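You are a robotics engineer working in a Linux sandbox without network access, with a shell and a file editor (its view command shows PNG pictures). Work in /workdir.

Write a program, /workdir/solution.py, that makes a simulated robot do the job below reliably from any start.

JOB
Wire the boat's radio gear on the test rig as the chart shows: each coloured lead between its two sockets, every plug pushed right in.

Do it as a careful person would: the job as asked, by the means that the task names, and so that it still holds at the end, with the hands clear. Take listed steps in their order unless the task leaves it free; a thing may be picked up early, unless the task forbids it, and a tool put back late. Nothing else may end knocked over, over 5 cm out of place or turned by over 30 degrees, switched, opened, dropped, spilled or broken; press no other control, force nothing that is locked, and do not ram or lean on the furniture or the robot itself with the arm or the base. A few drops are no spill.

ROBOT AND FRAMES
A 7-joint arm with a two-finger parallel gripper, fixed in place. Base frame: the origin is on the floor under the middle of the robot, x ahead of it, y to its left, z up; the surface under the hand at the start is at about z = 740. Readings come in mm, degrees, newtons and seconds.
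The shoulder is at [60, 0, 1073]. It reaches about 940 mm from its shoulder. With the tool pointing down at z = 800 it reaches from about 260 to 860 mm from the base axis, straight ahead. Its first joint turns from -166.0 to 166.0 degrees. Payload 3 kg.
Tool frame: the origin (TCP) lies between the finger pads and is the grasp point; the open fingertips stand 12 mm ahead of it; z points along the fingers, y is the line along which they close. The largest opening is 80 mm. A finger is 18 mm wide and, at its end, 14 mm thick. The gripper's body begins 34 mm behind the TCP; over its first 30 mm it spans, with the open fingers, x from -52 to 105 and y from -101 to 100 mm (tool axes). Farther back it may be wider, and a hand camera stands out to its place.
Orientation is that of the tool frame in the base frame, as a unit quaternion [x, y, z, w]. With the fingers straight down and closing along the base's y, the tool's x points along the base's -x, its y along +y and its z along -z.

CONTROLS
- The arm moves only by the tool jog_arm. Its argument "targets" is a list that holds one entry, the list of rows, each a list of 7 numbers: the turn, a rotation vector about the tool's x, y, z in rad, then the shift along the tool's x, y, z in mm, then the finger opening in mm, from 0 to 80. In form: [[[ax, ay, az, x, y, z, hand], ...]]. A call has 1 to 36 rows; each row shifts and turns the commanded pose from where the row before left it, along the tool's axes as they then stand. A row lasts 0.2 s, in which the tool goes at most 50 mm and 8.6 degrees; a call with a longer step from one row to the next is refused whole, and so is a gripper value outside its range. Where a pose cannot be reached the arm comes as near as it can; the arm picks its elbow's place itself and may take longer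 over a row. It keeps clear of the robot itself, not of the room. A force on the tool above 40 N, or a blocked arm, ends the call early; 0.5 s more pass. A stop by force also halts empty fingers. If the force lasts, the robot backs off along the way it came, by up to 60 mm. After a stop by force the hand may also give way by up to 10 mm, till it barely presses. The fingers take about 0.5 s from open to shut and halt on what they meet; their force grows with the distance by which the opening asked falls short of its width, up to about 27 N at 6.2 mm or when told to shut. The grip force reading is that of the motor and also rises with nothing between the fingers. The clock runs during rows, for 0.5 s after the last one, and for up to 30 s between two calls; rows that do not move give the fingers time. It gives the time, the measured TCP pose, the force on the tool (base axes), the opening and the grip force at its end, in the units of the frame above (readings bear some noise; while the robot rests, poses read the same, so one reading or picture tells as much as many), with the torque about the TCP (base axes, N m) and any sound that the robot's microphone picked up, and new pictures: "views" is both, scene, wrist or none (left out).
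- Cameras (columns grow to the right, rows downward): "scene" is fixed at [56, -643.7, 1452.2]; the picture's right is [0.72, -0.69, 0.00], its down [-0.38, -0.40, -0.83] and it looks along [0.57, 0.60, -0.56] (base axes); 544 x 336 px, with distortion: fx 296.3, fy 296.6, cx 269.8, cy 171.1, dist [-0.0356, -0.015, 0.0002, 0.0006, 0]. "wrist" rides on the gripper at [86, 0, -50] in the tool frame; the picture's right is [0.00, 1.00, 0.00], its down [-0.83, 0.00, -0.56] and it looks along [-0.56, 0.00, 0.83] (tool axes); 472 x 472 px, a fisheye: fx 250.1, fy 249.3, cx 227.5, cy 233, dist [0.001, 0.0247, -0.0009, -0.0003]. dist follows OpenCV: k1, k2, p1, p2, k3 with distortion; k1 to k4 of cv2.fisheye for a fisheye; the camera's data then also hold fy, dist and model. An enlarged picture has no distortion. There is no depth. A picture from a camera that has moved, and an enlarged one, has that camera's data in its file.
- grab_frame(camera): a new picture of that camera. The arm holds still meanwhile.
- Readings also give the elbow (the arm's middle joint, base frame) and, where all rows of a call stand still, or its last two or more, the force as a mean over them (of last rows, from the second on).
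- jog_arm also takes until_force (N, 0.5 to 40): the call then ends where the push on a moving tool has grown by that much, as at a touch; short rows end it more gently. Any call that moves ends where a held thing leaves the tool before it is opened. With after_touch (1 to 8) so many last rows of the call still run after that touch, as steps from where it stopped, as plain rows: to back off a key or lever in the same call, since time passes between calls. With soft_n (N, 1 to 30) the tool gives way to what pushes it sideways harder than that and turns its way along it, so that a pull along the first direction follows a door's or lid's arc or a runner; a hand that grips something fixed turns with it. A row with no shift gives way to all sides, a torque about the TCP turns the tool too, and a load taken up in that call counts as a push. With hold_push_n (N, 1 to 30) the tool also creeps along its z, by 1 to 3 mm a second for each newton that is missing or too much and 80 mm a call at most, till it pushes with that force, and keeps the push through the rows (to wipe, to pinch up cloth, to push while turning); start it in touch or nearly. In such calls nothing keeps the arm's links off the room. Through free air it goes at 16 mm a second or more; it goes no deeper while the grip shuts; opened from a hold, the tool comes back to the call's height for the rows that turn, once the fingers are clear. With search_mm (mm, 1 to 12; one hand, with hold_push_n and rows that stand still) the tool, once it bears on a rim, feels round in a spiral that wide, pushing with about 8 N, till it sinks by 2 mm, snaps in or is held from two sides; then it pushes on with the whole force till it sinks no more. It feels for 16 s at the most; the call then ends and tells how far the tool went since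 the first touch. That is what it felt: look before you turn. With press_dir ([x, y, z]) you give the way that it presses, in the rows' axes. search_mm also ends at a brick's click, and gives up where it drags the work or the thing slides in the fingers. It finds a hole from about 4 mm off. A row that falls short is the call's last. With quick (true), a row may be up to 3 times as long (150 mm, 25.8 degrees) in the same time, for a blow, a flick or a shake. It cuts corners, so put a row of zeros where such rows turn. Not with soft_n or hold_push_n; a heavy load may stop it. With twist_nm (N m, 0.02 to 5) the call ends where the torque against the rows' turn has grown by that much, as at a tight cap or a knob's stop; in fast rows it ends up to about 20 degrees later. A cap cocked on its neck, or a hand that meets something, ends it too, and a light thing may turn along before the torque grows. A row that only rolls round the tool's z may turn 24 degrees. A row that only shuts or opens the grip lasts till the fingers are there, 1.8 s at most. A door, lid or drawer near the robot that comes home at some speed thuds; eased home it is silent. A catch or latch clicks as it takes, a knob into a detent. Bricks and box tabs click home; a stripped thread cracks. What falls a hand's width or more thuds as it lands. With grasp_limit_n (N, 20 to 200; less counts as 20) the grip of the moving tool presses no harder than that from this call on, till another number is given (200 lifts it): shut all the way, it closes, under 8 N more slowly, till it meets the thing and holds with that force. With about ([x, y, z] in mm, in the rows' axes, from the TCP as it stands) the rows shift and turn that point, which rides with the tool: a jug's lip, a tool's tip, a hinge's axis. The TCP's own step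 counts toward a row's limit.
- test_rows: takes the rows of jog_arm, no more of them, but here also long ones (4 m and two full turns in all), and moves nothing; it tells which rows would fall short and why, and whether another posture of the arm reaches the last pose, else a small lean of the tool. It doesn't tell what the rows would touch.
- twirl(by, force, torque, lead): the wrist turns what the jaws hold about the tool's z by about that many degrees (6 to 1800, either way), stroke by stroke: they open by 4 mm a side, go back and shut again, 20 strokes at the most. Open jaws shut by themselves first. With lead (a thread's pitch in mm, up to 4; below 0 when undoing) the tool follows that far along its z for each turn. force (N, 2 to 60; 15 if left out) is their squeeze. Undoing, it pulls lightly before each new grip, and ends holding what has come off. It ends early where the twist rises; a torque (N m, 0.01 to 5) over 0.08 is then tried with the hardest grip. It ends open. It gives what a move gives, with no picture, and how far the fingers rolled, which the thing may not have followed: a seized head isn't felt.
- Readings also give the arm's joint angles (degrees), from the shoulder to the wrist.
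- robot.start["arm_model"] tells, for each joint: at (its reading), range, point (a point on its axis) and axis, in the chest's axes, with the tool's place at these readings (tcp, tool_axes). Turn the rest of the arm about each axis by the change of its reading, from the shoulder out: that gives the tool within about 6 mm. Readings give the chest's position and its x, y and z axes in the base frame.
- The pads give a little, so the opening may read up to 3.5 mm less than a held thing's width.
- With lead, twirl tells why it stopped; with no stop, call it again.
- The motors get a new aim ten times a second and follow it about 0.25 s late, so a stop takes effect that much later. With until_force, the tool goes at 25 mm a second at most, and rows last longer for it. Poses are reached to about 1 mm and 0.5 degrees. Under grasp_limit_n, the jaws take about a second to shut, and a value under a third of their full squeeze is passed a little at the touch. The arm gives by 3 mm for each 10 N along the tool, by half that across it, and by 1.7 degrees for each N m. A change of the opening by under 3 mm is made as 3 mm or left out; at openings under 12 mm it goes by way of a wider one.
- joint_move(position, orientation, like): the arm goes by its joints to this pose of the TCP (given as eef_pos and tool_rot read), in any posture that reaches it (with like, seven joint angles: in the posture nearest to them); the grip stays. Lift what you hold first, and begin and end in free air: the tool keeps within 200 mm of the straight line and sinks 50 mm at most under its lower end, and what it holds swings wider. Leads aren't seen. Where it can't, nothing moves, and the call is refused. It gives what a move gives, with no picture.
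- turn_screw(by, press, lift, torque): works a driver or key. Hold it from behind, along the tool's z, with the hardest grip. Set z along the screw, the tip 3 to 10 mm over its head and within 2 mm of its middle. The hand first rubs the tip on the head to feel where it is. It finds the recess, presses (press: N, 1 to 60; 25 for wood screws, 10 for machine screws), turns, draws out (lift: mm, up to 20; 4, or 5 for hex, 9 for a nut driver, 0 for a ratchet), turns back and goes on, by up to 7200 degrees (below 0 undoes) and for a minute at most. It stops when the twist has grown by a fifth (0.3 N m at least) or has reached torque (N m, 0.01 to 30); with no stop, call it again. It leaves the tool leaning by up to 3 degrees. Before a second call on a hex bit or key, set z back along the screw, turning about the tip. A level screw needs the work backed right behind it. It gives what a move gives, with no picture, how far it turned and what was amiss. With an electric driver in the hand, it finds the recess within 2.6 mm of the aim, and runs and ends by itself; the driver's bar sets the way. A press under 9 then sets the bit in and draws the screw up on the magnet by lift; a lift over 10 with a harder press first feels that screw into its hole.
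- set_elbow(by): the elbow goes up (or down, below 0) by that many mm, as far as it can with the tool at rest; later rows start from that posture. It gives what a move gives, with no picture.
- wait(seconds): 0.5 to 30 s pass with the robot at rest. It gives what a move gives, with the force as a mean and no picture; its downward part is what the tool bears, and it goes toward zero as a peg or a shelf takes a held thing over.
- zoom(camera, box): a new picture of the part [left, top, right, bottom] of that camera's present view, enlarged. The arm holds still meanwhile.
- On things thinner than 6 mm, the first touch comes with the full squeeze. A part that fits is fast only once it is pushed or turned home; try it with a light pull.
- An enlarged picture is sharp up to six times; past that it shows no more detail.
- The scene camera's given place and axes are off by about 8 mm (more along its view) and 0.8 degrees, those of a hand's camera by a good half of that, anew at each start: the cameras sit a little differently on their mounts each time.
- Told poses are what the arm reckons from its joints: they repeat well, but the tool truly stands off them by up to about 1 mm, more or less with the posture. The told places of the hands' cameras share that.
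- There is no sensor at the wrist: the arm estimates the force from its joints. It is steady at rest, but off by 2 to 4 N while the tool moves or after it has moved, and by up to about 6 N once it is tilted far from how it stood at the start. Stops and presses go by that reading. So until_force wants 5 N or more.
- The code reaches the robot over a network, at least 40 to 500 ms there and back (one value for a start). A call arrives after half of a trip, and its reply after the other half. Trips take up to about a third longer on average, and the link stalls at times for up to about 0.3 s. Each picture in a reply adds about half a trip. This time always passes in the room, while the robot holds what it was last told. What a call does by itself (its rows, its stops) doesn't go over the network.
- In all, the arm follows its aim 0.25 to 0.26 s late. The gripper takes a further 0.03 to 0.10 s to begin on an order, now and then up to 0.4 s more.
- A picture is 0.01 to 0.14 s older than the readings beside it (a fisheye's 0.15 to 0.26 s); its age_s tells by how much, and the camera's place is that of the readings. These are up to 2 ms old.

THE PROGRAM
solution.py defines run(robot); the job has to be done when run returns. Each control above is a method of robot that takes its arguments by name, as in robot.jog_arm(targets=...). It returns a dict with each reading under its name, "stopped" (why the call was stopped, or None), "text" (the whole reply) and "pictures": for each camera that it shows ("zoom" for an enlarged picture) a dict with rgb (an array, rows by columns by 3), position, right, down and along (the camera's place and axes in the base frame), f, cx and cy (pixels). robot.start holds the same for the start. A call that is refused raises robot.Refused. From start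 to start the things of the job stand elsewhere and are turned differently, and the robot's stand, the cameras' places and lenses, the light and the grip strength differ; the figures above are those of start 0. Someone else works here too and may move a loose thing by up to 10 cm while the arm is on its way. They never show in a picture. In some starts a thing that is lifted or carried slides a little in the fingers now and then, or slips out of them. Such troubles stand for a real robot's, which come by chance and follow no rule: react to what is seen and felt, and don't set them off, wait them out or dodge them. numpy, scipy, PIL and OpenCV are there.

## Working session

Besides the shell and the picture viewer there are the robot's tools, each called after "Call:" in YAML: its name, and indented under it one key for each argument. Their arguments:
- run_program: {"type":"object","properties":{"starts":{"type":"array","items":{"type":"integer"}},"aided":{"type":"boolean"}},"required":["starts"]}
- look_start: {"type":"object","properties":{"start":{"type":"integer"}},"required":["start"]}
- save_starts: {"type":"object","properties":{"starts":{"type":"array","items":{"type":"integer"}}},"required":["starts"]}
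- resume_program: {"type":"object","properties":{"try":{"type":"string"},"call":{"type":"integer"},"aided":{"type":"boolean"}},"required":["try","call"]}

Start 0 reads:
time: 0.0
eef_pos: [370.7, 113.5, 1062.1]
tool_rot: [0.0, 1.0, 0.0, 0.0]
contact_force: [0.0, 0.0, 0.0]
wrist_torque: [0.0, 0.0, 0.0]
finger_gap: 80.0
finger_force: 0.0
joint angles: [57.1, -47.2, -33.7, 155.1, -25.9, 68.9, 42.6]
elbow: [-2.1, -179.9, 1337.9]
chest position: [-0.1, 0.0, 1073.1]
chest axes: [[1.0, 0.0, 0.0], [0.0, 1.0, 0.0], [0.0, 0.0, 1.0]]
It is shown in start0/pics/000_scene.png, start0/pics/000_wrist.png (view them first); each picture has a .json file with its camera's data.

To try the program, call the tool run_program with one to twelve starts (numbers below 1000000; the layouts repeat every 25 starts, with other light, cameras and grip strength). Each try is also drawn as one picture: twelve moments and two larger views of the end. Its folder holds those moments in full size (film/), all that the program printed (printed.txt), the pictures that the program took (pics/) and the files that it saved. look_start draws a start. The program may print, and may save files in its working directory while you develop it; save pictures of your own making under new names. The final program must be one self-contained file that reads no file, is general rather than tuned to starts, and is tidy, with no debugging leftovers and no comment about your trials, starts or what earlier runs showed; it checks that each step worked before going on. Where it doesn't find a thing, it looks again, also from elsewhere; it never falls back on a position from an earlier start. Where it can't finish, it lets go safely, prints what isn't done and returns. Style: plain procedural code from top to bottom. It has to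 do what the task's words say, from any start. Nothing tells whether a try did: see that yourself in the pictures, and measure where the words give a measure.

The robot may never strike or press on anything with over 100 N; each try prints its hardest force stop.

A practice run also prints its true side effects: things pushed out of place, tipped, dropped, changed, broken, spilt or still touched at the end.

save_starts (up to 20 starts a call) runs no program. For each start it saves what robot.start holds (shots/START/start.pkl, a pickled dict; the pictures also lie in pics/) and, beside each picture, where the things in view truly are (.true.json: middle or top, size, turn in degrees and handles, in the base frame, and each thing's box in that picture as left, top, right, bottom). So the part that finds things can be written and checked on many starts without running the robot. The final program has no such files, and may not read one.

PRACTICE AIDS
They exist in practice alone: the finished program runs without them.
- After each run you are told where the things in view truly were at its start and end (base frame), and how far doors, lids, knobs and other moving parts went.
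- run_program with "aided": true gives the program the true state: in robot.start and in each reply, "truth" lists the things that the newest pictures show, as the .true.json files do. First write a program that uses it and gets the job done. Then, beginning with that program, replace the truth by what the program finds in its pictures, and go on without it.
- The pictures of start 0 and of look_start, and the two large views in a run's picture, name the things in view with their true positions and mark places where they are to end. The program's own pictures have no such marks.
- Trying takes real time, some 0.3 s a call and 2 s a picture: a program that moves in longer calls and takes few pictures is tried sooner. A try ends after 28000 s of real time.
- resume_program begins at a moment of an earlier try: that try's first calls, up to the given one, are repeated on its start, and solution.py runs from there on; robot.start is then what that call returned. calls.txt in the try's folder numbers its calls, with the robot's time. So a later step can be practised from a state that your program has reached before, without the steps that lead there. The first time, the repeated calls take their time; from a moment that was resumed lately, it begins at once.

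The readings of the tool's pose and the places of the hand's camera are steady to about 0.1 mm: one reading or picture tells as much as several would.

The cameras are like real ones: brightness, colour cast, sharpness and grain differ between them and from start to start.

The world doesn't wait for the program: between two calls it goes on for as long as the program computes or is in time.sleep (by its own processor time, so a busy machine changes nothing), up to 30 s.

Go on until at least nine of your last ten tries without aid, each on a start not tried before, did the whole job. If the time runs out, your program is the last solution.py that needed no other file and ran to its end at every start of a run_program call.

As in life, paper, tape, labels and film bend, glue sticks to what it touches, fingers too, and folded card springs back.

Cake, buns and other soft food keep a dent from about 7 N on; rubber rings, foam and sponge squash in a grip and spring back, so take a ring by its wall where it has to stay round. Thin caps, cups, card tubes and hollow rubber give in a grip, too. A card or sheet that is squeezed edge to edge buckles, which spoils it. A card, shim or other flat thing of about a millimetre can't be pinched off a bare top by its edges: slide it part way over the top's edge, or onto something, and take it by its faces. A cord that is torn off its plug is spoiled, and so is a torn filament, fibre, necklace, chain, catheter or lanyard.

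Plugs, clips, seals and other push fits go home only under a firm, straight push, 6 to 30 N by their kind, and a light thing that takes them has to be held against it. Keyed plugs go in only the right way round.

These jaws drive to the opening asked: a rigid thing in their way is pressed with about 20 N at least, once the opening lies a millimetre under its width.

```bash
cd /workdir; ls -laR . | head -50; cat start0/pics/*.json; nproc; python3 -c "import cv2, scipy, numpy; print(cv2.__version__, scipy.__version__, numpy.__version__)"
```

```text
.:
total 16
drwxr-xr-x  4 agent agent 4096 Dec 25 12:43 .
drwxr-xr-x 22 root  root  4096 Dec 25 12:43 ..
drwxr-xr-x  2 agent agent 4096 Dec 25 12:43 pics
drwxr-xr-x  3 agent agent 4096 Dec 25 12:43 start0

./pics:
total 8
drwxr-xr-x 2 agent agent 4096 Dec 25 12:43 .
drwxr-xr-x 4 agent agent 4096 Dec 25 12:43 ..

./start0:
total 12
drwxr-xr-x 3 agent agent 4096 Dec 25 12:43 .
drwxr-xr-x 4 agent agent 4096 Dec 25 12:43 ..
drwxr-xr-x 2 agent agent 4096 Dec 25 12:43 pics

./start0/pics:
total 604
drwxr-xr-x 2 agent agent   4096 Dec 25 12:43 .
drwxr-xr-x 3 agent agent   4096 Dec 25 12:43 ..
-rw-r--r-- 1 agent agent    272 Jan  1  1970 000_scene.json
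-rw-r--r-- 1 agent agent 272107 Jan  1  1970 000_scene.png
-rw-r--r-- 1 agent agent    266 Jan  1  1970 000_wrist.json
-rw-r--r-- 1 agent agent 325990 Jan  1  1970 000_wrist.png
{"position": [56.0, -643.7, 1452.2], "right": [0.7245, -0.6893, 0.0], "down": [-0.3834, -0.403, -0.831], "along": [0.5728, 0.6021, -0.5562], "f": 296.3, "cx": 269.8, "cy": 171.1, "fy": 296.6, "dist": [-0.0356, -0.015, 0.0002, 0.0006, 0], "model": "radial", "age_s": 0.033}{"position": [285.1, 113.8, 1113.2], "right": [-0.0, 1.0, 0.0012], "down": [0.8266, -0.0006, 0.5628], "along": [0.5628, 0.001, -0.8266], "f": 250.1, "cx": 227.5, "cy": 233.0, "fy": 249.3, "dist": [0.001, 0.0247, -0.0009, -0.0003], "model": "fisheye", "age_s": 0.164}2
4.12.0 1.16.1 2.3.5
```

View /workdir/start0/pics/000_scene.png

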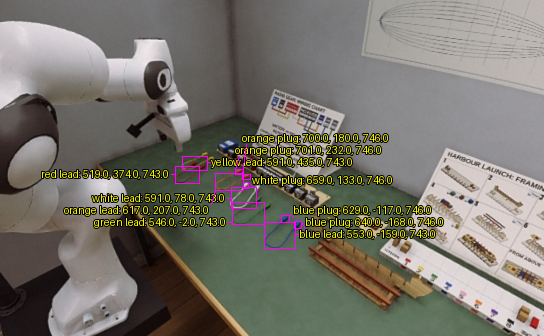

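View /workdir/start0/pics/000_wrist.png

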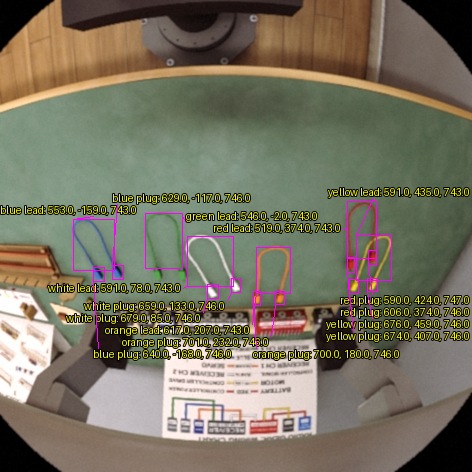

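Call:
save_starts:
  starts: [0,1,2,3,4,5,6,7,8,9,10,11]

```text
shots/0: start.pkl, pics/000_scene.true.json, pics/000_wrist.true.json
shots/1: start.pkl, pics/000_scene.true.json, pics/000_wrist.true.json
shots/2: start.pkl, pics/000_scene.true.json, pics/000_wrist.true.json
shots/3: start.pkl, pics/000_scene.true.json, pics/000_wrist.true.json
shots/4: start.pkl, pics/000_scene.true.json, pics/000_wrist.true.json
shots/5: start.pkl, pics/000_scene.true.json, pics/000_wrist.true.json
shots/6: start.pkl, pics/000_scene.true.json, pics/000_wrist.true.json
shots/7: start.pkl, pics/000_scene.true.json, pics/000_wrist.true.json
shots/8: start.pkl, pics/000_scene.true.json, pics/000_wrist.true.json
shots/9: start.pkl, pics/000_scene.true.json, pics/000_wrist.true.json
shots/10: start.pkl, pics/000_scene.true.json, pics/000_wrist.true.json
shots/11: start.pkl, pics/000_scene.true.json, pics/000_wrist.true.json
```

Call:
look_start:
  start: 1

```text
time: 0.0
eef_pos: [419.8, -291.5, 1128.5]
tool_rot: [0.0, 1.0, 0.001, 0.0]
contact_force: [0.0, 0.0, 0.0]
wrist_torque: [0.0, 0.0, 0.0]
finger_gap: 79.9
finger_force: 0.1
joint angles: [9.0, -23.5, -42.5, 127.7, -16.5, 70.9, -25.5]
elbow: [-1.0, -66.0, 1386.8]
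chest position: [-0.1, 0.0, 1073.1]
chest axes: [[1.0, -0.0004, 0.0], [0.0004, 1.0, 0.0], [0.0, 0.0, 1.0]]
pictures: runs/002_start1/pics/000_scene.png, runs/002_start1/pics/000_wrist.png
```

```bash
cd /workdir; ls shots/0 shots/0/pics; cat shots/0/pics/000_scene.true.json; echo; cat shots/0/pics/000_wrist.true.json; echo; python3 -c "
import pickle
d=pickle.load(open('shots/0/start.pkl','rb'))
for k,v in d.items():
    if k=='pictures':
        for c,p in v.items(): print(c,{a:(b if a!='rgb' else b.shape) for a,b in p.items()})
    else: print(k,repr(v))
"
```

```text
shots/0:
pics
start.pkl

shots/0/pics:
000_scene.json
000_scene.png
000_scene.true.json
000_wrist.json
000_wrist.png
000_wrist.true.json
{"time_s": 0.0, "things": [{"name": "red lead", "centre": [519.0, 374.0, 743.0], "corners": [[481.0, 342.0, 742.0], [587.0, 368.0, 746.0], [571.0, 418.0, 747.0], [471.0, 380.0, 742.0]], "top_z": 747.0, "box": [175, 166, 199, 183]}, {"name": "red plug", "centre": [590.0, 424.0, 747.0], "size": [13.0, 13.0, 42.0], "yaw": -72.0, "tilt": 89, "foot_top_z": [740.0, 753.0]}, {"name": "red plug", "centre": [606.0, 374.0, 746.0], "size": [13.0, 13.0, 42.0], "yaw": -72.0, "tilt": 90, "foot_top_z": [740.0, 753.0]}, {"name": "yellow lead", "centre": [591.0, 435.0, 743.0], "corners": [[550.0, 411.0, 742.0], [654.0, 407.0, 746.0], [656.0, 459.0, 746.0], [547.0, 455.0, 742.0]], "top_z": 746.0, "box": [182, 156, 207, 170]}, {"name": "yellow plug", "centre": [676.0, 459.0, 746.0], "size": [13.0, 13.0, 42.0], "yaw": -92.0, "tilt": 90, "foot_top_z": [740.0, 753.0]}, {"name": "yellow plug", "centre": [674.0, 407.0, 746.0], "size": [13.0, 13.0, 42.0], "yaw": -92.0, "tilt": 90, "foot_top_z": [740.0, 753.0]}, {"name": "white lead", "centre": [591.0, 78.0, 743.0], "corners": [[556.0, 45.0, 742.0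], [660.0, 77.0, 746.0], [641.0, 126.0, 746.0], [540.0, 79.0, 742.0]], "top_z": 746.0, "box": [231, 187, 256, 208]}, {"name": "white plug", "centre": [659.0, 133.0, 746.0], "size": [13.0, 13.0, 42.0], "yaw": -68.0, "tilt": 90, "foot_top_z": [740.0, 753.0], "box": [243, 182, 248, 188]}, {"name": "white plug", "centre": [679.0, 85.0, 746.0], "size": [13.0, 13.0, 42.0], "yaw": -68.0, "tilt": 90, "foot_top_z": [740.0, 753.0]}, {"name": "orange lead", "centre": [617.0, 207.0, 743.0], "corners": [[575.0, 182.0, 742.0], [680.0, 180.0, 746.0], [681.0, 232.0, 746.0], [572.0, 226.0, 742.0]], "top_z": 746.0, "box": [215, 173, 243, 190]}, {"name": "orange plug", "centre": [701.0, 232.0, 746.0], "size": [13.0, 13.0, 42.0], "yaw": -91.0, "tilt": 90, "foot_top_z": [740.0, 753.0], "box": [235, 169, 243, 174]}, {"name": "orange plug", "centre": [700.0, 180.0, 746.0], "size": [13.0, 13.0, 42.0], "yaw": -91.0, "tilt": 90, "foot_top_z": [740.0, 753.0], "box": [242, 174, 250, 179]}, {"name": "blue lead", "centre": [553.0, -159.0, 743.0], "corners": [[519.0, -189.0, 742.0], [621.0, -172.0, 746.0], [610.0, -121.0, 746.0], [506.0, -146.0, 742.0]], "top_z": 746.0, "box": [264, 222, 295, 248]}, {"name": "blue plug", "centre": [629.0, -117.0, 746.0], "size": [13.0, 13.0, 42.0], "yaw": -78.0, "tilt": 90, "foot_top_z": [740.0, 753.0], "box": [281, 215, 289, 222]}, {"name": "blue plug", "centre": [640.0, -168.0, 746.0], "size": [13.0, 13.0, 42.0], "yaw": -78.0, "tilt": 90, "foot_top_z": [740.0, 753.0], "box": [294, 221, 301, 228]}, {"name": "green lead", "centre": [546.0, -2.0, 743.0], "corners": [[505.0, -24.0, 742.0], [611.0, -25.0, 746.0], [609.0, 27.0, 746.0], [498.0, 16.0, 742.0]], "top_z": 746.0, "box": [232, 202, 264, 224]}]}
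{"time_s": 0.0, "things": [{"name": "red lead", "centre": [519.0, 374.0, 743.0], "corners": [[481.0, 342.0, 742.0], [587.0, 368.0, 746.0], [571.0, 418.0, 747.0], [471.0, 380.0, 742.0]], "top_z": 747.0, "box": [347, 201, 376, 258]}, {"name": "red plug", "centre": [590.0, 424.0, 747.0], "size": [13.0, 13.0, 42.0], "yaw": -72.0, "tilt": 89, "foot_top_z": [740.0, 753.0], "box": [368, 250, 376, 265]}, {"name": "red plug", "centre": [606.0, 374.0, 746.0], "size": [13.0, 13.0, 42.0], "yaw": -72.0, "tilt": 90, "foot_top_z": [740.0, 753.0], "box": [347, 257, 354, 272]}, {"name": "yellow lead", "centre": [591.0, 435.0, 743.0], "corners": [[550.0, 411.0, 742.0], [654.0, 407.0, 746.0], [656.0, 459.0, 746.0], [547.0, 455.0, 742.0]], "top_z": 746.0, "box": [356, 235, 391, 280]}, {"name": "yellow plug", "centre": [676.0, 459.0, 746.0], "size": [13.0, 13.0, 42.0], "yaw": -92.0, "tilt": 90, "foot_top_z": [740.0, 753.0], "box": [367, 278, 377, 291]}, {"name": "yellow plug", "centre": [674.0, 407.0, 746.0], "size": [13.0, 13.0, 42.0], "yaw": -92.0, "tilt": 90, "foot_top_z": [740.0, 753.0], "box": [349, 279, 358, 293]}, {"name": "white lead", "centre": [591.0, 78.0, 743.0], "corners": [[556.0, 45.0, 742.0], [660.0, 77.0, 746.0], [641.0, 126.0, 746.0], [540.0, 79.0, 742.0]], "top_z": 746.0, "box": [187, 236, 233, 286]}, {"name": "white plug", "centre": [659.0, 133.0, 746.0], "size": [13.0, 13.0, 42.0], "yaw": -68.0, "tilt": 90, "foot_top_z": [740.0, 753.0], "box": [231, 278, 240, 292]}, {"name": "white plug", "centre": [679.0, 85.0, 746.0], "size": [13.0, 13.0, 42.0], "yaw": -68.0, "tilt": 90, "foot_top_z": [740.0, 753.0], "box": [207, 284, 218, 298]}, {"name": "orange lead", "centre": [617.0, 207.0, 743.0], "corners": [[575.0, 182.0, 742.0], [680.0, 180.0, 746.0], [681.0, 232.0, 746.0], [572.0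, 226.0, 742.0]], "top_z": 746.0, "box": [256, 247, 290, 293]}, {"name": "orange plug", "centre": [701.0, 232.0, 746.0], "size": [13.0, 13.0, 42.0], "yaw": -91.0, "tilt": 90, "foot_top_z": [740.0, 753.0], "box": [275, 291, 284, 304]}, {"name": "orange plug", "centre": [700.0, 180.0, 746.0], "size": [13.0, 13.0, 42.0], "yaw": -91.0, "tilt": 90, "foot_top_z": [740.0, 753.0], "box": [253, 291, 260, 305]}, {"name": "blue lead", "centre": [553.0, -159.0, 743.0], "corners": [[519.0, -189.0, 742.0], [621.0, -172.0, 746.0], [610.0, -121.0, 746.0], [506.0, -146.0, 742.0]], "top_z": 746.0, "box": [73, 219, 114, 270]}, {"name": "blue plug", "centre": [629.0, -117.0, 746.0], "size": [13.0, 13.0, 42.0], "yaw": -78.0, "tilt": 90, "foot_top_z": [740.0, 753.0], "box": [112, 265, 123, 279]}, {"name": "blue plug", "centre": [640.0, -168.0, 746.0], "size": [13.0, 13.0, 42.0], "yaw": -78.0, "tilt": 90, "foot_top_z": [740.0, 753.0], "box": [93, 267, 104, 281]}, {"name": "green lead", "centre": [546.0, -2.0, 743.0], "corners": [[505.0, -24.0, 742.0], [611.0, -25.0, 746.0], [609.0, 27.0, 746.0], [498.0, 16.0, 742.0]], "top_z": 746.0, "box": [145, 213, 182, 268]}]}
stopped None
text 'time: 0.0\neef_pos: [370.7, 113.5, 1062.1]\ntool_rot: [0.0, 1.0, 0.0, 0.0]\ncontact_force: [0.0, 0.0, 0.0]\nwrist_torque: [0.0, 0.0, 0.0]\nfinger_gap: 80.0\nfinger_force: 0.0\njoint angles: [57.1, -47.2, -33.7, 155.1, -25.9, 68.9, 42.6]\nelbow: [-2.1, -179.9, 1337.9]\nchest position: [-0.1, 0.0, 1073.1]\nchest axes: [[1.0, 0.0, 0.0], [0.0, 1.0, 0.0], [0.0, 0.0, 1.0]]'
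time 0.0
eef_pos [370.7, 113.5, 1062.1]
tool_rot [0.0, 1.0, 0.0, 0.0]
contact_force [0.0, 0.0, 0.0]
wrist_torque [0.0, 0.0, 0.0]
finger_gap 80.0
finger_force 0.0
joint angles [57.1, -47.2, -33.7, 155.1, -25.9, 68.9, 42.6]
elbow [-2.1, -179.9, 1337.9]
chest position [-0.1, 0.0, 1073.1]
chest axes [[1.0, 0.0, 0.0], [0.0, 1.0, 0.0], [0.0, 0.0, 1.0]]
scene {'position': array([  56. , -643.7, 1452.2]), 'right': array([ 0.7245, -0.6893,  0.    ]), 'down': array([-0.3834, -0.403 , -0.831 ]), 'along': array([ 0.5728,  0.6021, -0.5562]), 'f': 296.3, 'cx': 269.8, 'cy': 171.1, 'fy': 296.6, 'dist': array([-0.0356, -0.015 ,  0.0002,  0.0006,  0.    ]), 'model': 'radial', 'age_s': 0.033, 'rgb': (336, 544, 3)}
wrist {'position': array([ 285.1,  113.8, 1113.2]), 'right': array([-0.    ,  1.    ,  0.0012]), 'down': array([ 8.266e-01, -6.000e-04,  5.628e-01]), 'along': array([ 0.5628,  0.001 , -0.8266]), 'f': 250.1, 'cx': 227.5, 'cy': 233.0, 'fy': 249.3, 'dist': array([ 0.001 ,  0.0247, -0.0009, -0.0003]), 'model': 'fisheye', 'age_s': 0.164, 'rgb': (472, 472, 3)}
arm_model {'at': [57.1, -47.16, -33.74, 155.08, -25.87, 68.89, 42.58], 'range': [[-164.0, 164.0], [-99.0, 99.0], [-164.0, 164.0], [6.0, 174.0], [-164.0, 164.0], [-33.0, 179.0], [-209.0, 119.0]], 'point': [[60.0, 0.0, 0.0], [60.0, 0.0, 0.0], [-65.8, -194.6, 214.9], [-2.0, -180.3, 265.2], [305.8, 53.7, 196.3], [305.8, 53.7, 196.3], [370.6, 113.3, 89.3]], 'axis': [[0.0, 0.0, 1.0], [-0.8397, 0.5431, 0.0], [-0.3983, -0.6157, 0.6799], [-0.4931, 0.7687, 0.4073], [0.6871, 0.6313, -0.3597], [-0.6766, 0.7364, 0.0002], [0.0002, 0.0004, -1.0]], 'slides': [False, False, False, False, False, False, False], 'tcp': [370.7, 113.3, -10.7], 'tool_axes': [[-1.0, 0.0001, -0.0002], [0.0001, 1.0, 0.0004], [0.0002, 0.0004, -1.0]]}
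```

View /workdir/runs/002_start1/pics/000_scene.png

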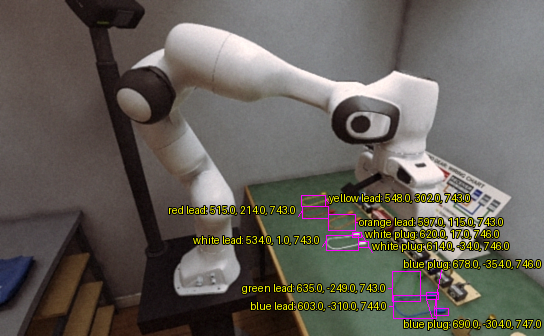

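View /workdir/runs/002_start1/pics/000_wrist.png

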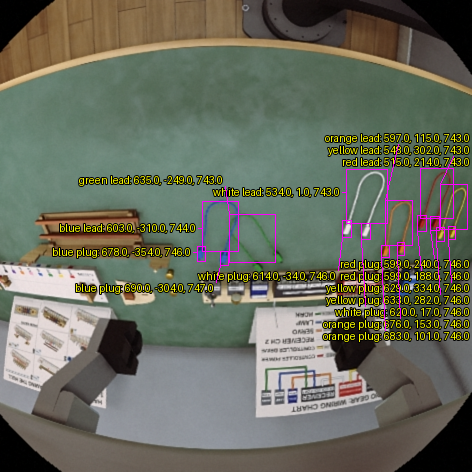

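```bash
cd /workdir; mkdir -p v; python3 -c "
import cv2, numpy as np
a=cv2.imread('shots/0/pics/000_wrist.png'); cv2.imwrite('v/a.png', cv2.resize(a[180:460,40:420][::-1,::-1],None,fx=3.5,fy=3.5,interpolation=cv2.INTER_CUBIC))
a=cv2.imread('shots/0/pics/000_scene.png'); cv2.imwrite('v/b.png', cv2.resize(a[70:270,150:400],None,fx=5,fy=5,interpolation=cv2.INTER_CUBIC))
ims=[cv2.imread(f'shots/{i}/pics/000_wrist.png')[::-1,::-1] for i in range(12)]
cv2.imwrite('v/c.png', np.vstack([np.hstack(ims[i*4:i*4+4]) for i in range(3)]))
ims=[cv2.imread(f'shots/{i}/pics/000_scene.png') for i in range(12)]
cv2.imwrite('v/d.png', np.vstack([np.hstack(ims[i*3:i*3+3]) for i in range(4)]))
"
```

```text
(no output)
```

View /workdir/v/a.png

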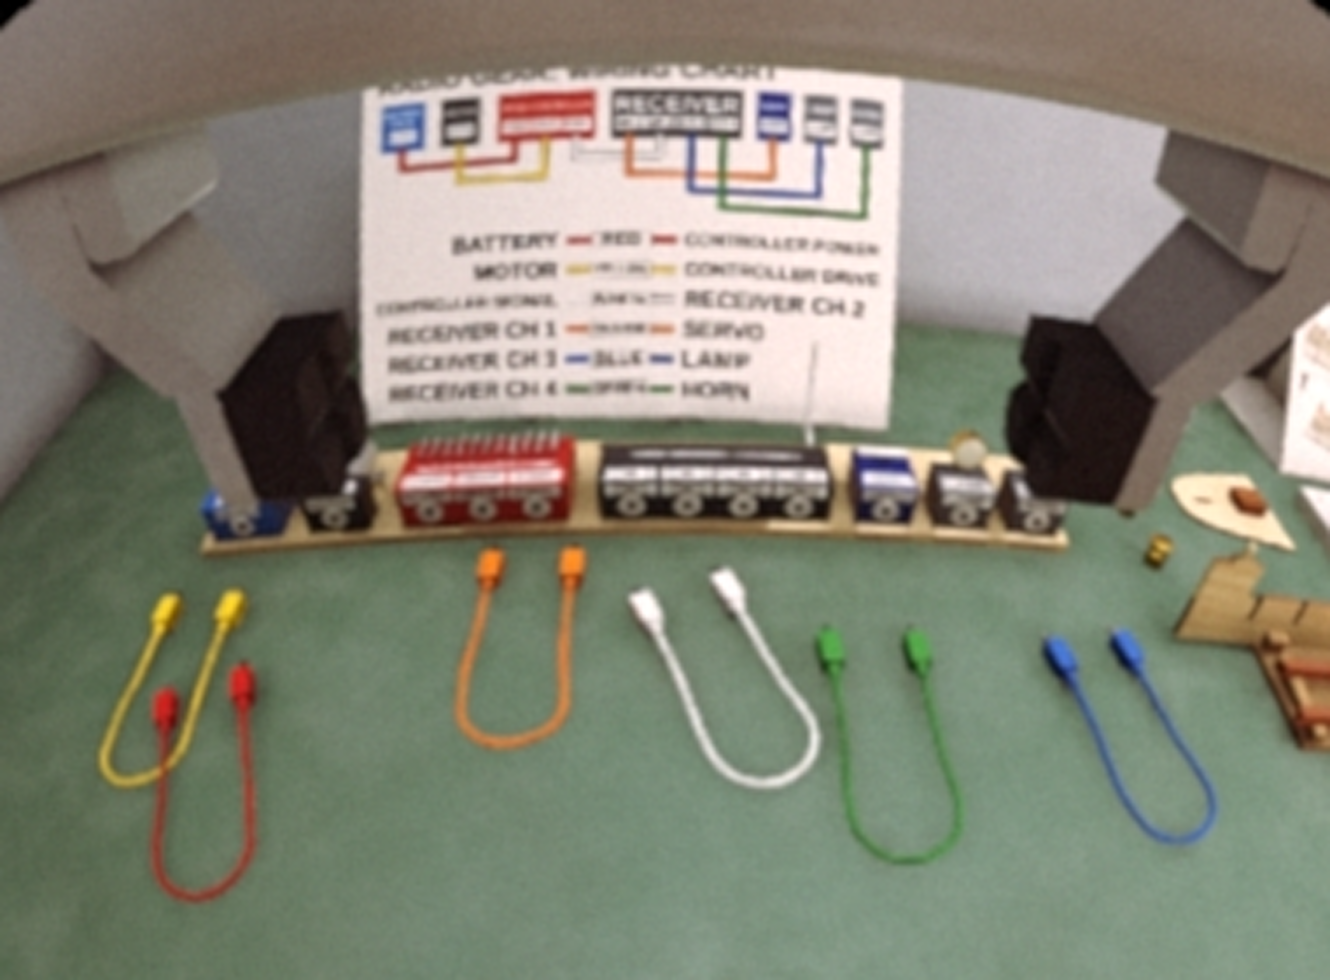

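View /workdir/v/b.png

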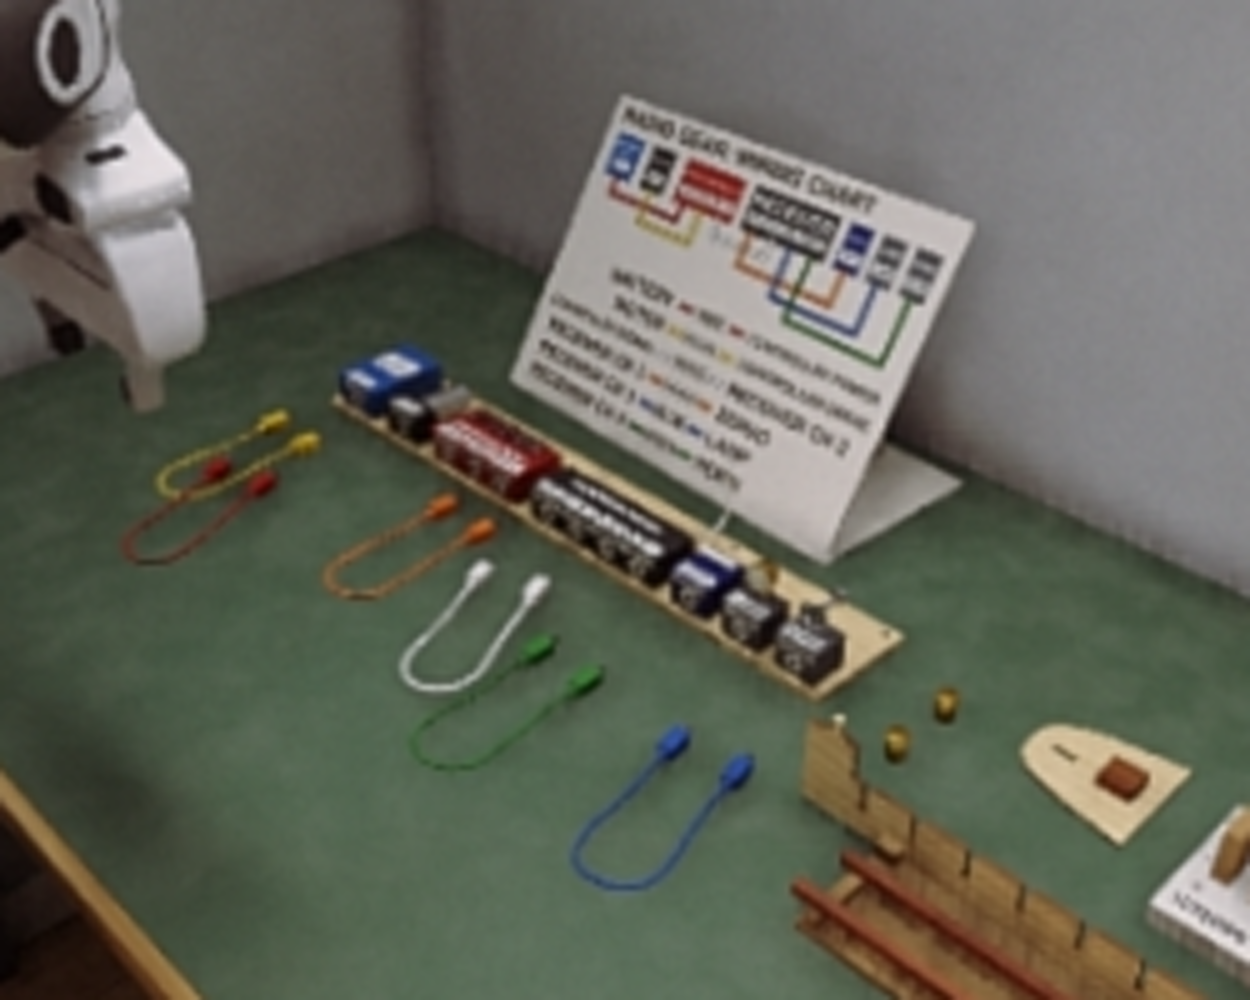

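View /workdir/v/c.png

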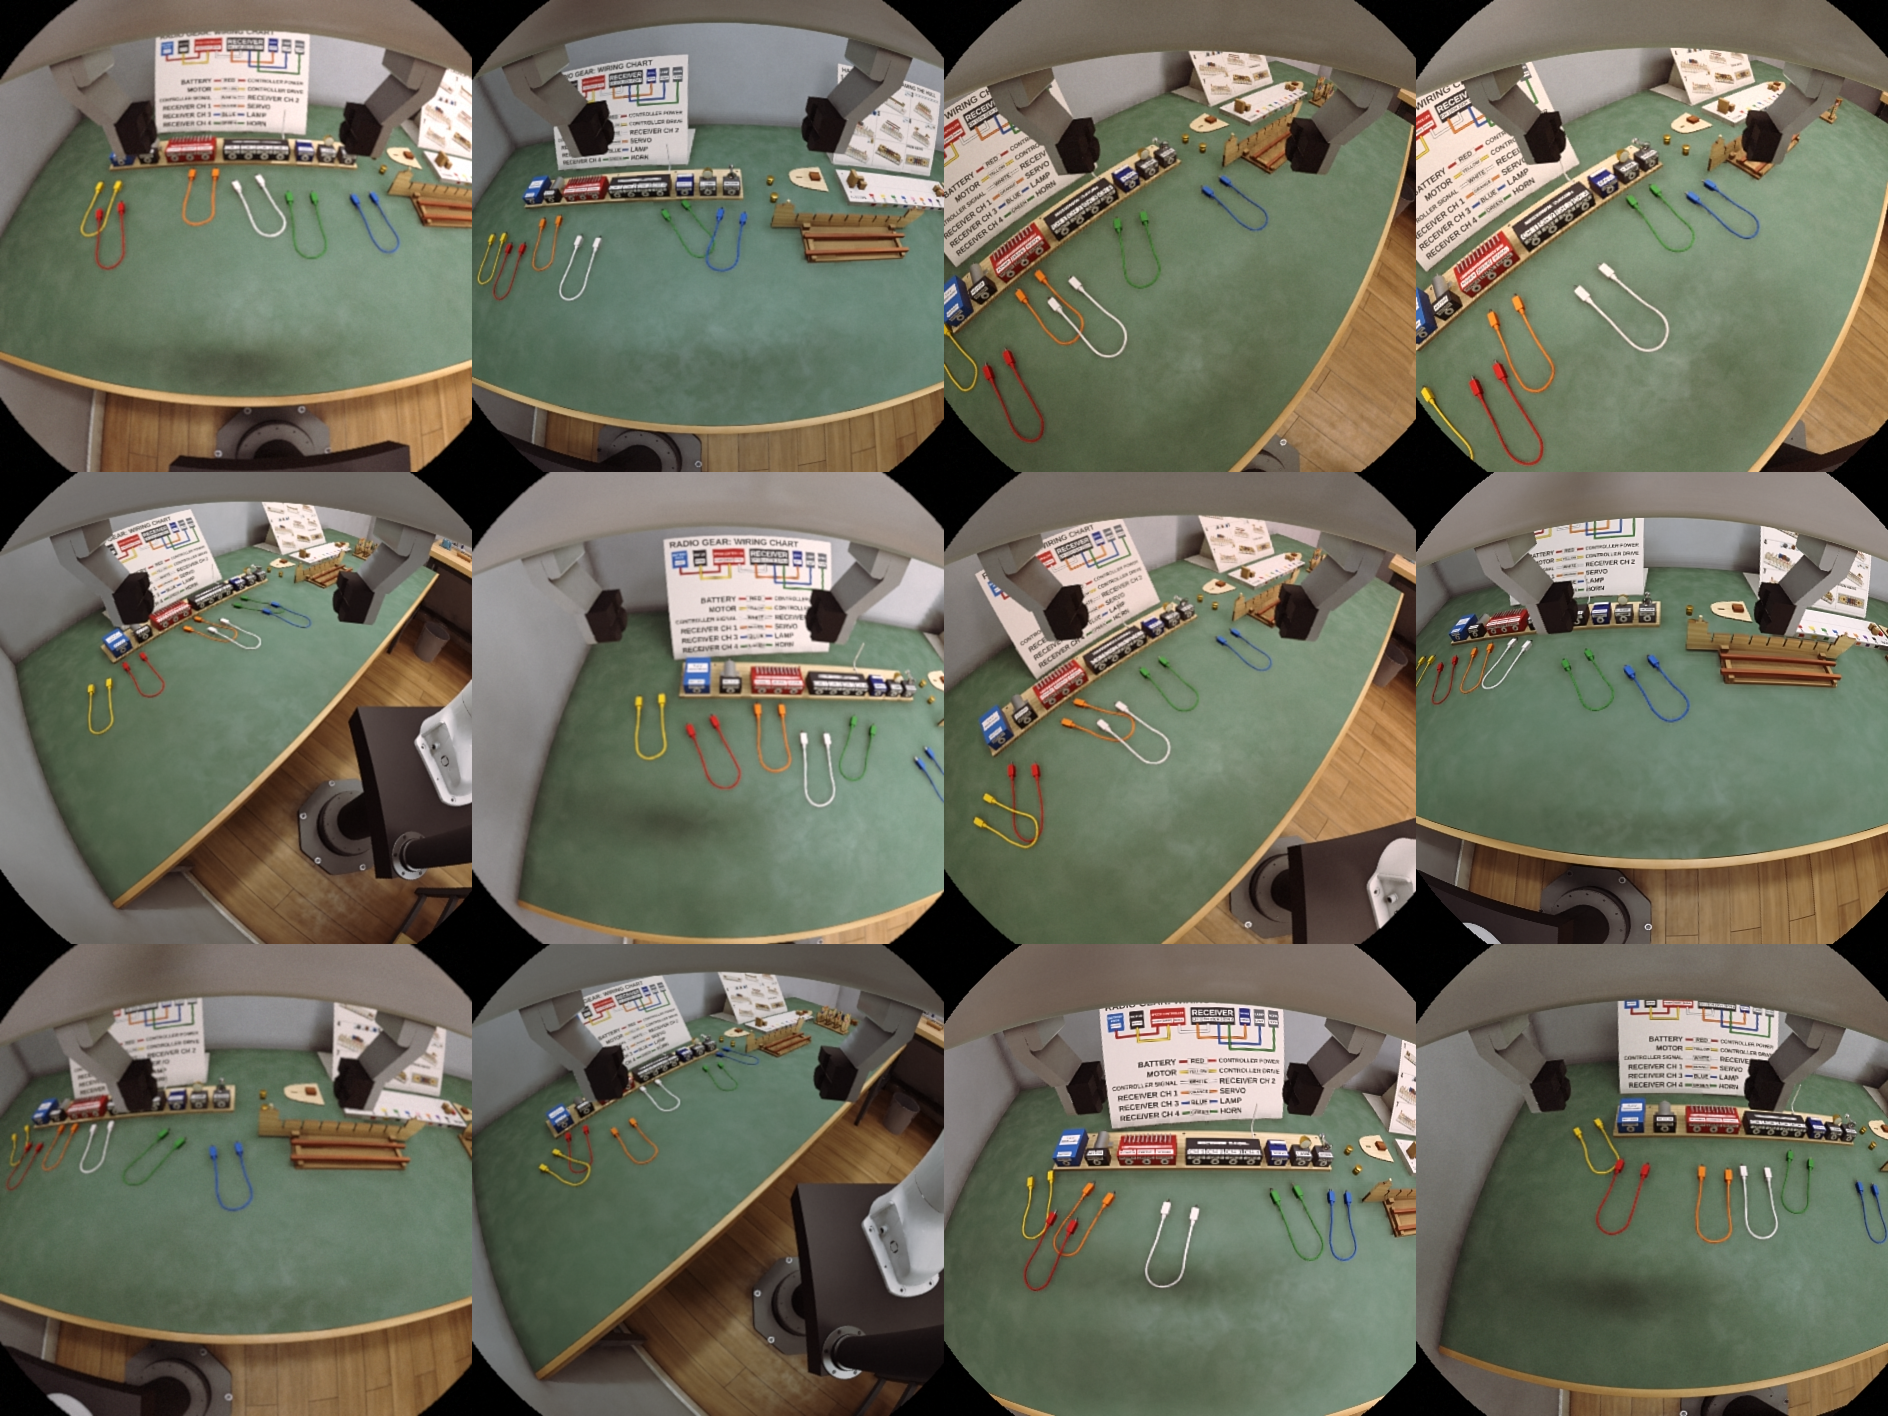

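View /workdir/v/d.png

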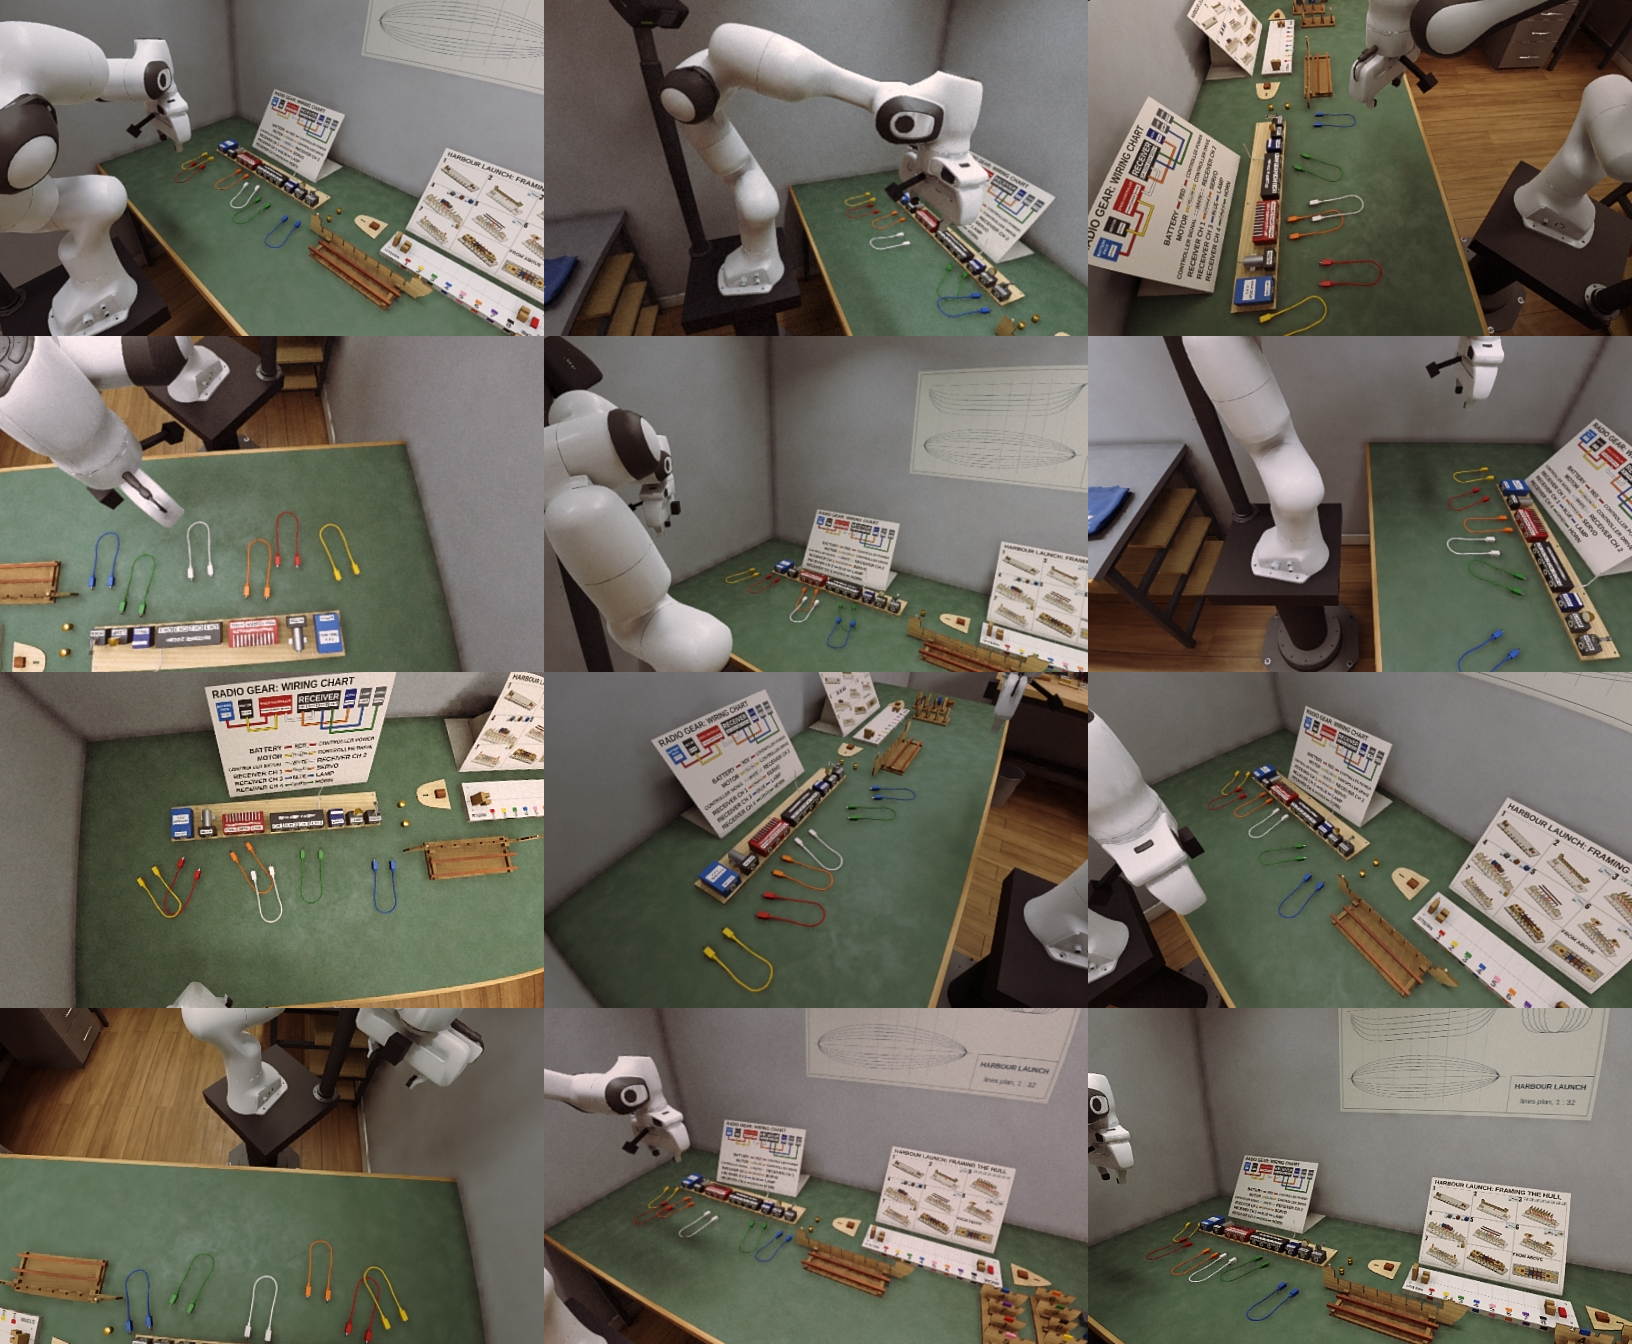

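Call:
save_starts:
  starts: [12,13,14,15,16,17,18,19,20,21,22,23,24]

```text
shots/12: start.pkl, pics/000_scene.true.json, pics/000_wrist.true.json
shots/13: start.pkl, pics/000_scene.true.json, pics/000_wrist.true.json
shots/14: start.pkl, pics/000_scene.true.json, pics/000_wrist.true.json
shots/15: start.pkl, pics/000_scene.true.json, pics/000_wrist.true.json
shots/16: start.pkl, pics/000_scene.true.json, pics/000_wrist.true.json
shots/17: start.pkl, pics/000_scene.true.json, pics/000_wrist.true.json
shots/18: start.pkl, pics/000_scene.true.json, pics/000_wrist.true.json
shots/19: start.pkl, pics/000_scene.true.json, pics/000_wrist.true.json
shots/20: start.pkl, pics/000_scene.true.json, pics/000_wrist.true.json
shots/21: start.pkl, pics/000_scene.true.json, pics/000_wrist.true.json
shots/22: start.pkl, pics/000_scene.true.json, pics/000_wrist.true.json
shots/23: start.pkl, pics/000_scene.true.json, pics/000_wrist.true.json
shots/24: start.pkl, pics/000_scene.true.json, pics/000_wrist.true.json
```

```bash
cd /workdir; python3 -c "
import json,pickle,numpy as np
names=set()
for i in range(25):
    d=pickle.load(open(f'shots/{i}/start.pkl','rb'))
    T={}
    for c in ('scene','wrist'):
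        for t in json.load(open(f'shots/{i}/pics/000_{c}.true.json'))['things']:
            T[(t['name'],tuple(t['centre']))]=t; names.add(t['name'])
    print(i,d['eef_pos'],d['tool_rot'],[l for l in d['text'].split('\n') if 'chest pos' in l][0][16:], d['pictures']['wrist']['f'],d['pictures']['wrist']['rgb'].shape)
    print('    ',' '.join(f\"{k[0][0]}{[int(x) for x in k[1]]}{int(t['yaw'])}\".replace(' ','') for k,t in T.items() if 'plug' in k[0] and k[0][0] in 'ybw'))
print(names)
"
python3 -c "
import cv2, numpy as np
ims=[cv2.imread(f'/workdir/shots/{i}/pics/000_wrist.png')[::-1,::-1] for i in range(12,25)]
ims+= [ims[0]*0]*2
cv2.imwrite('/workdir/v/c.png', cv2.resize(np.vstack([np.hstack(ims[i*5:i*5+5]) for i in range(3)]),None,fx=0.8,fy=0.8,interpolation=cv2.INTER_AREA))
"
```

```text
0 [370.7, 113.5, 1062.1] [0.0, 1.0, 0.0, 0.0] [-0.1, 0.0, 1073.1] 250.1 (472, 472, 3)
     y[676,459,746]-92 y[674,407,746]-92 w[659,133,746]-68 w[679,85,746]-68 b[629,-117,746]-78 b[640,-168,746]-78
1 [419.8, -291.5, 1128.5] [0.0, 1.0, 0.001, 0.0] [-0.1, 0.0, 1073.1] 250.1 (472, 472, 3)
     y[629,334,746]-86 y[633,282,746]-86 w[620,17,746]-96 w[614,-34,746]-96 b[690,-304,747]-102 b[678,-354,746]-103
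2 [495.0, 215.6, 1063.4] [0.001, 1.0, 0.002, 0.002] [0.1, 0.0, 1073.1] 250.1 (472, 472, 3)
     y[403,723,746]-28 y[449,699,746]-28 w[531,442,747]-37 w[572,410,746]-38 b[781,178,746]-50 b[814,138,746]-50
3 [402.5, 383.7, 1039.1] [0.0, 1.0, 0.0, 0.0] [-0.0, 0.0, 1073.0] 250.1 (472, 472, 3)
     y[195,785,746]-32 y[238,757,746]-32 w[446,497,746]-40 w[486,464,746]-40 b[641,320,746]-46 b[677,282,746]-46
4 [-49.1, 465.1, 1116.1] [0.0, 1.0, 0.0, 0.0] [-0.0, -0.1, 1072.9] 250.1 (472, 472, 3)
     y[216,845,746]-71 y[233,796,746]-71 w[417,553,747]-37 w[458,522,746]-37 b[512,398,746]-35 b[555,369,746]-35
5 [490.6, 223.2, 1126.9] [0.0, 1.0, 0.0, 0.0] [0.2, -0.0, 1073.0] 250.1 (472, 472, 3)
     y[724,397,746]-82 y[731,346,746]-82 w[633,50,746]-93 w[630,-2,746]-93 b[556,-239,746]-62 b[581,-285,746]-62
6 [233.5, 404.8, 1099.4] [-0.001, 1.0, 0.0, 0.0] [0.1, -0.1, 1073.1] 250.1 (472, 472, 3)
     y[163,797,746]-11 y[214,786,747]-12 w[388,564,747]-37 w[430,534,746]-36 b[634,319,746]-50 b[667,280,746]-50
7 [356.6, -266.0, 1037.9] [0.0, 1.0, 0.0, 0.0] [-0.1, -0.3, 1073.0] 250.1 (472, 472, 3)
     y[683,456,746]-93 y[680,404,746]-93 w[703,103,746]-107 w[687,53,746]-108 b[591,-202,746]-58 b[619,-246,746]-58
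8 [363.1, -283.1, 1074.4] [0.002, 1.0, 0.001, 0.001] [0.0, -0.1, 1073.0] 250.1 (472, 472, 3)
     y[709,430,746]-52 y[741,389,746]-52 w[701,100,746]-84 w[707,48,746]-84 b[607,-220,746]-79 b[617,-271,746]-79
9 [-29.0, 372.7, 1101.0] [0.0, 1.0, 0.0, 0.0] [0.2, -0.0, 1073.1] 250.1 (472, 472, 3)
     y[202,799,746]-23 y[250,779,747]-23 w[489,596,746]-51 w[521,555,746]-51 b[698,373,746]-28 b[744,349,746]-28
10 [523.1, 54.6, 1089.2] [0.0, 1.0, 0.0, 0.0] [0.1, 0.1, 1073.1] 250.1 (472, 472, 3)
     y[704,406,746]-72 y[720,356,746]-72 w[647,100,746]-103 w[636,49,746]-103 b[669,-233,746]-103 b[666,-275,746]-103
11 [446.3, 305.9, 1073.4] [0.0, 1.0, 0.0, 0.0] [-0.1, -0.0, 1072.9] 250.1 (472, 472, 3)
     y[753,491,746]-58 y[781,447,746]-58 w[642,143,746]-94 w[639,91,746]-94 b[604,-149,746]-100 b[596,-200,746]-100
12 [317.4, -275.5, 1079.1] [0.0, 1.0, -0.001, 0.0] [-0.0, -0.1, 1072.9] 250.1 (472, 472, 3)
     y[677,377,746]-108 y[661,328,746]-108 w[692,47,746]-92 w[691,-5,746]-92 b[717,-259,746]-90 b[717,-311,746]-90
13 [411.7, -293.7, 1082.5] [0.001, 1.0, 0.001, 0.0] [-0.1, 0.1, 1073.2] 250.1 (472, 472, 3)
     y[599,372,746]-116 y[576,326,746]-116 w[620,-26,746]-104 w[607,-77,746]-104 b[645,-247,746]-108 b[629,-297,746]-108
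14 [483.9, 42.4, 1100.7] [0.0, 1.0, 0.0, 0.0] [0.0, -0.0, 1073.0] 250.1 (472, 472, 3)
     y[733,426,746]-114 y[713,378,746]-113 w[707,138,746]-81 w[715,86,746]-81 b[609,-35,746]-103 b[597,-86,746]-103
15 [502.8, 53.0, 1089.9] [0.0, 1.0, 0.0, 0.0] [0.1, -0.0, 1073.0] 250.1 (472, 472, 3)
     y[747,474,746]-122 y[720,429,746]-122 w[642,242,747]-68 w[661,194,746]-68 b[602,-123,746]-53 b[633,-165,746]-53
16 [388.7, 318.9, 1053.3] [0.001, 1.0, 0.001, 0.001] [0.2, -0.0, 1073.0] 250.1 (472, 472, 3)
     y[751,370,746]-105 y[737,320,746]-105 w[697,79,746]-105 w[684,29,746]-105 b[620,-190,747]-98 b[609,-237,746]-99
17 [23.6, 543.6, 1097.3] [0.001, 1.0, 0.0, -0.002] [0.1, 0.1, 1073.0] 250.1 (472, 472, 3)
     y[285,757,746]-55 y[315,715,746]-55 w[538,500,746]-61 w[563,455,746]-61 b[740,318,746]-58 b[767,274,746]-58
18 [386.8, 138.2, 1119.0] [0.0, 1.0, 0.0, 0.0] [-0.2, -0.0, 1072.9] 250.1 (472, 472, 3)
     y[731,534,746]-67 y[751,486,746]-67 w[658,256,746]-78 w[669,205,746]-78 b[627,-109,746]-114 b[606,-157,746]-114
19 [372.6, 67.1, 1092.1] [0.0, 1.0, 0.0, 0.0] [-0.1, 0.1, 1073.1] 250.1 (472, 472, 3)
     y[900,-191,746]-103 y[888,-241,746]-103 w[616,-415,746]-135 w[579,-451,746]-135 b[422,-648,746]-135 b[385,-685,746]-135
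20 [188.7, 481.3, 1098.0] [0.0, 1.0, 0.0, 0.0] [-0.0, -0.1, 1073.0] 250.1 (472, 472, 3)
     y[367,727,746]-14 y[417,715,746]-14 w[531,471,746]-37 w[573,440,746]-37 b[798,185,746]-48 b[833,147,746]-48
21 [398.2, 99.7, 1114.1] [-0.001, 1.0, -0.002, 0.001] [0.0, -0.2, 1072.9] 250.1 (472, 472, 3)
     y[775,268,746]-95 y[770,216,746]-95 w[647,-79,747]-100 w[637,-130,746]-99 b[703,-340,746]-91 b[702,-392,746]-91
22 [336.4, 391.8, 1128.6] [0.0, 1.0, -0.001, 0.0] [0.0, 0.0, 1073.0] 250.1 (472, 472, 3)
     y[701,509,746]-109 y[684,460,746]-109 w[672,97,746]-71 w[689,48,746]-71 b[628,-154,746]-70 b[646,-203,746]-69
23 [324.6, 332.1, 1116.9] [0.0, 1.0, 0.0, 0.0] [0.0, -0.1, 1072.9] 250.1 (472, 472, 3)
     y[237,748,746]-48 y[272,710,746]-48 w[470,464,746]-26 w[517,441,746]-26 b[599,325,746]-62 b[624,279,746]-62
24 [346.8, 339.1, 1103.2] [-0.001, 1.0, 0.0, 0.0] [0.0, -0.1, 1072.9] 250.1 (472, 472, 3)
     y[743,446,746]-123 y[715,402,746]-123 w[640,29,746]-92 w[638,-23,746]-92 b[602,-213,746]-97 b[595,-264,746]-97
{'red plug', 'white plug', 'yellow plug', 'yellow lead', 'blue lead', 'white lead', 'blue plug', 'green lead', 'red lead', 'orange plug', 'orange lead'}
```

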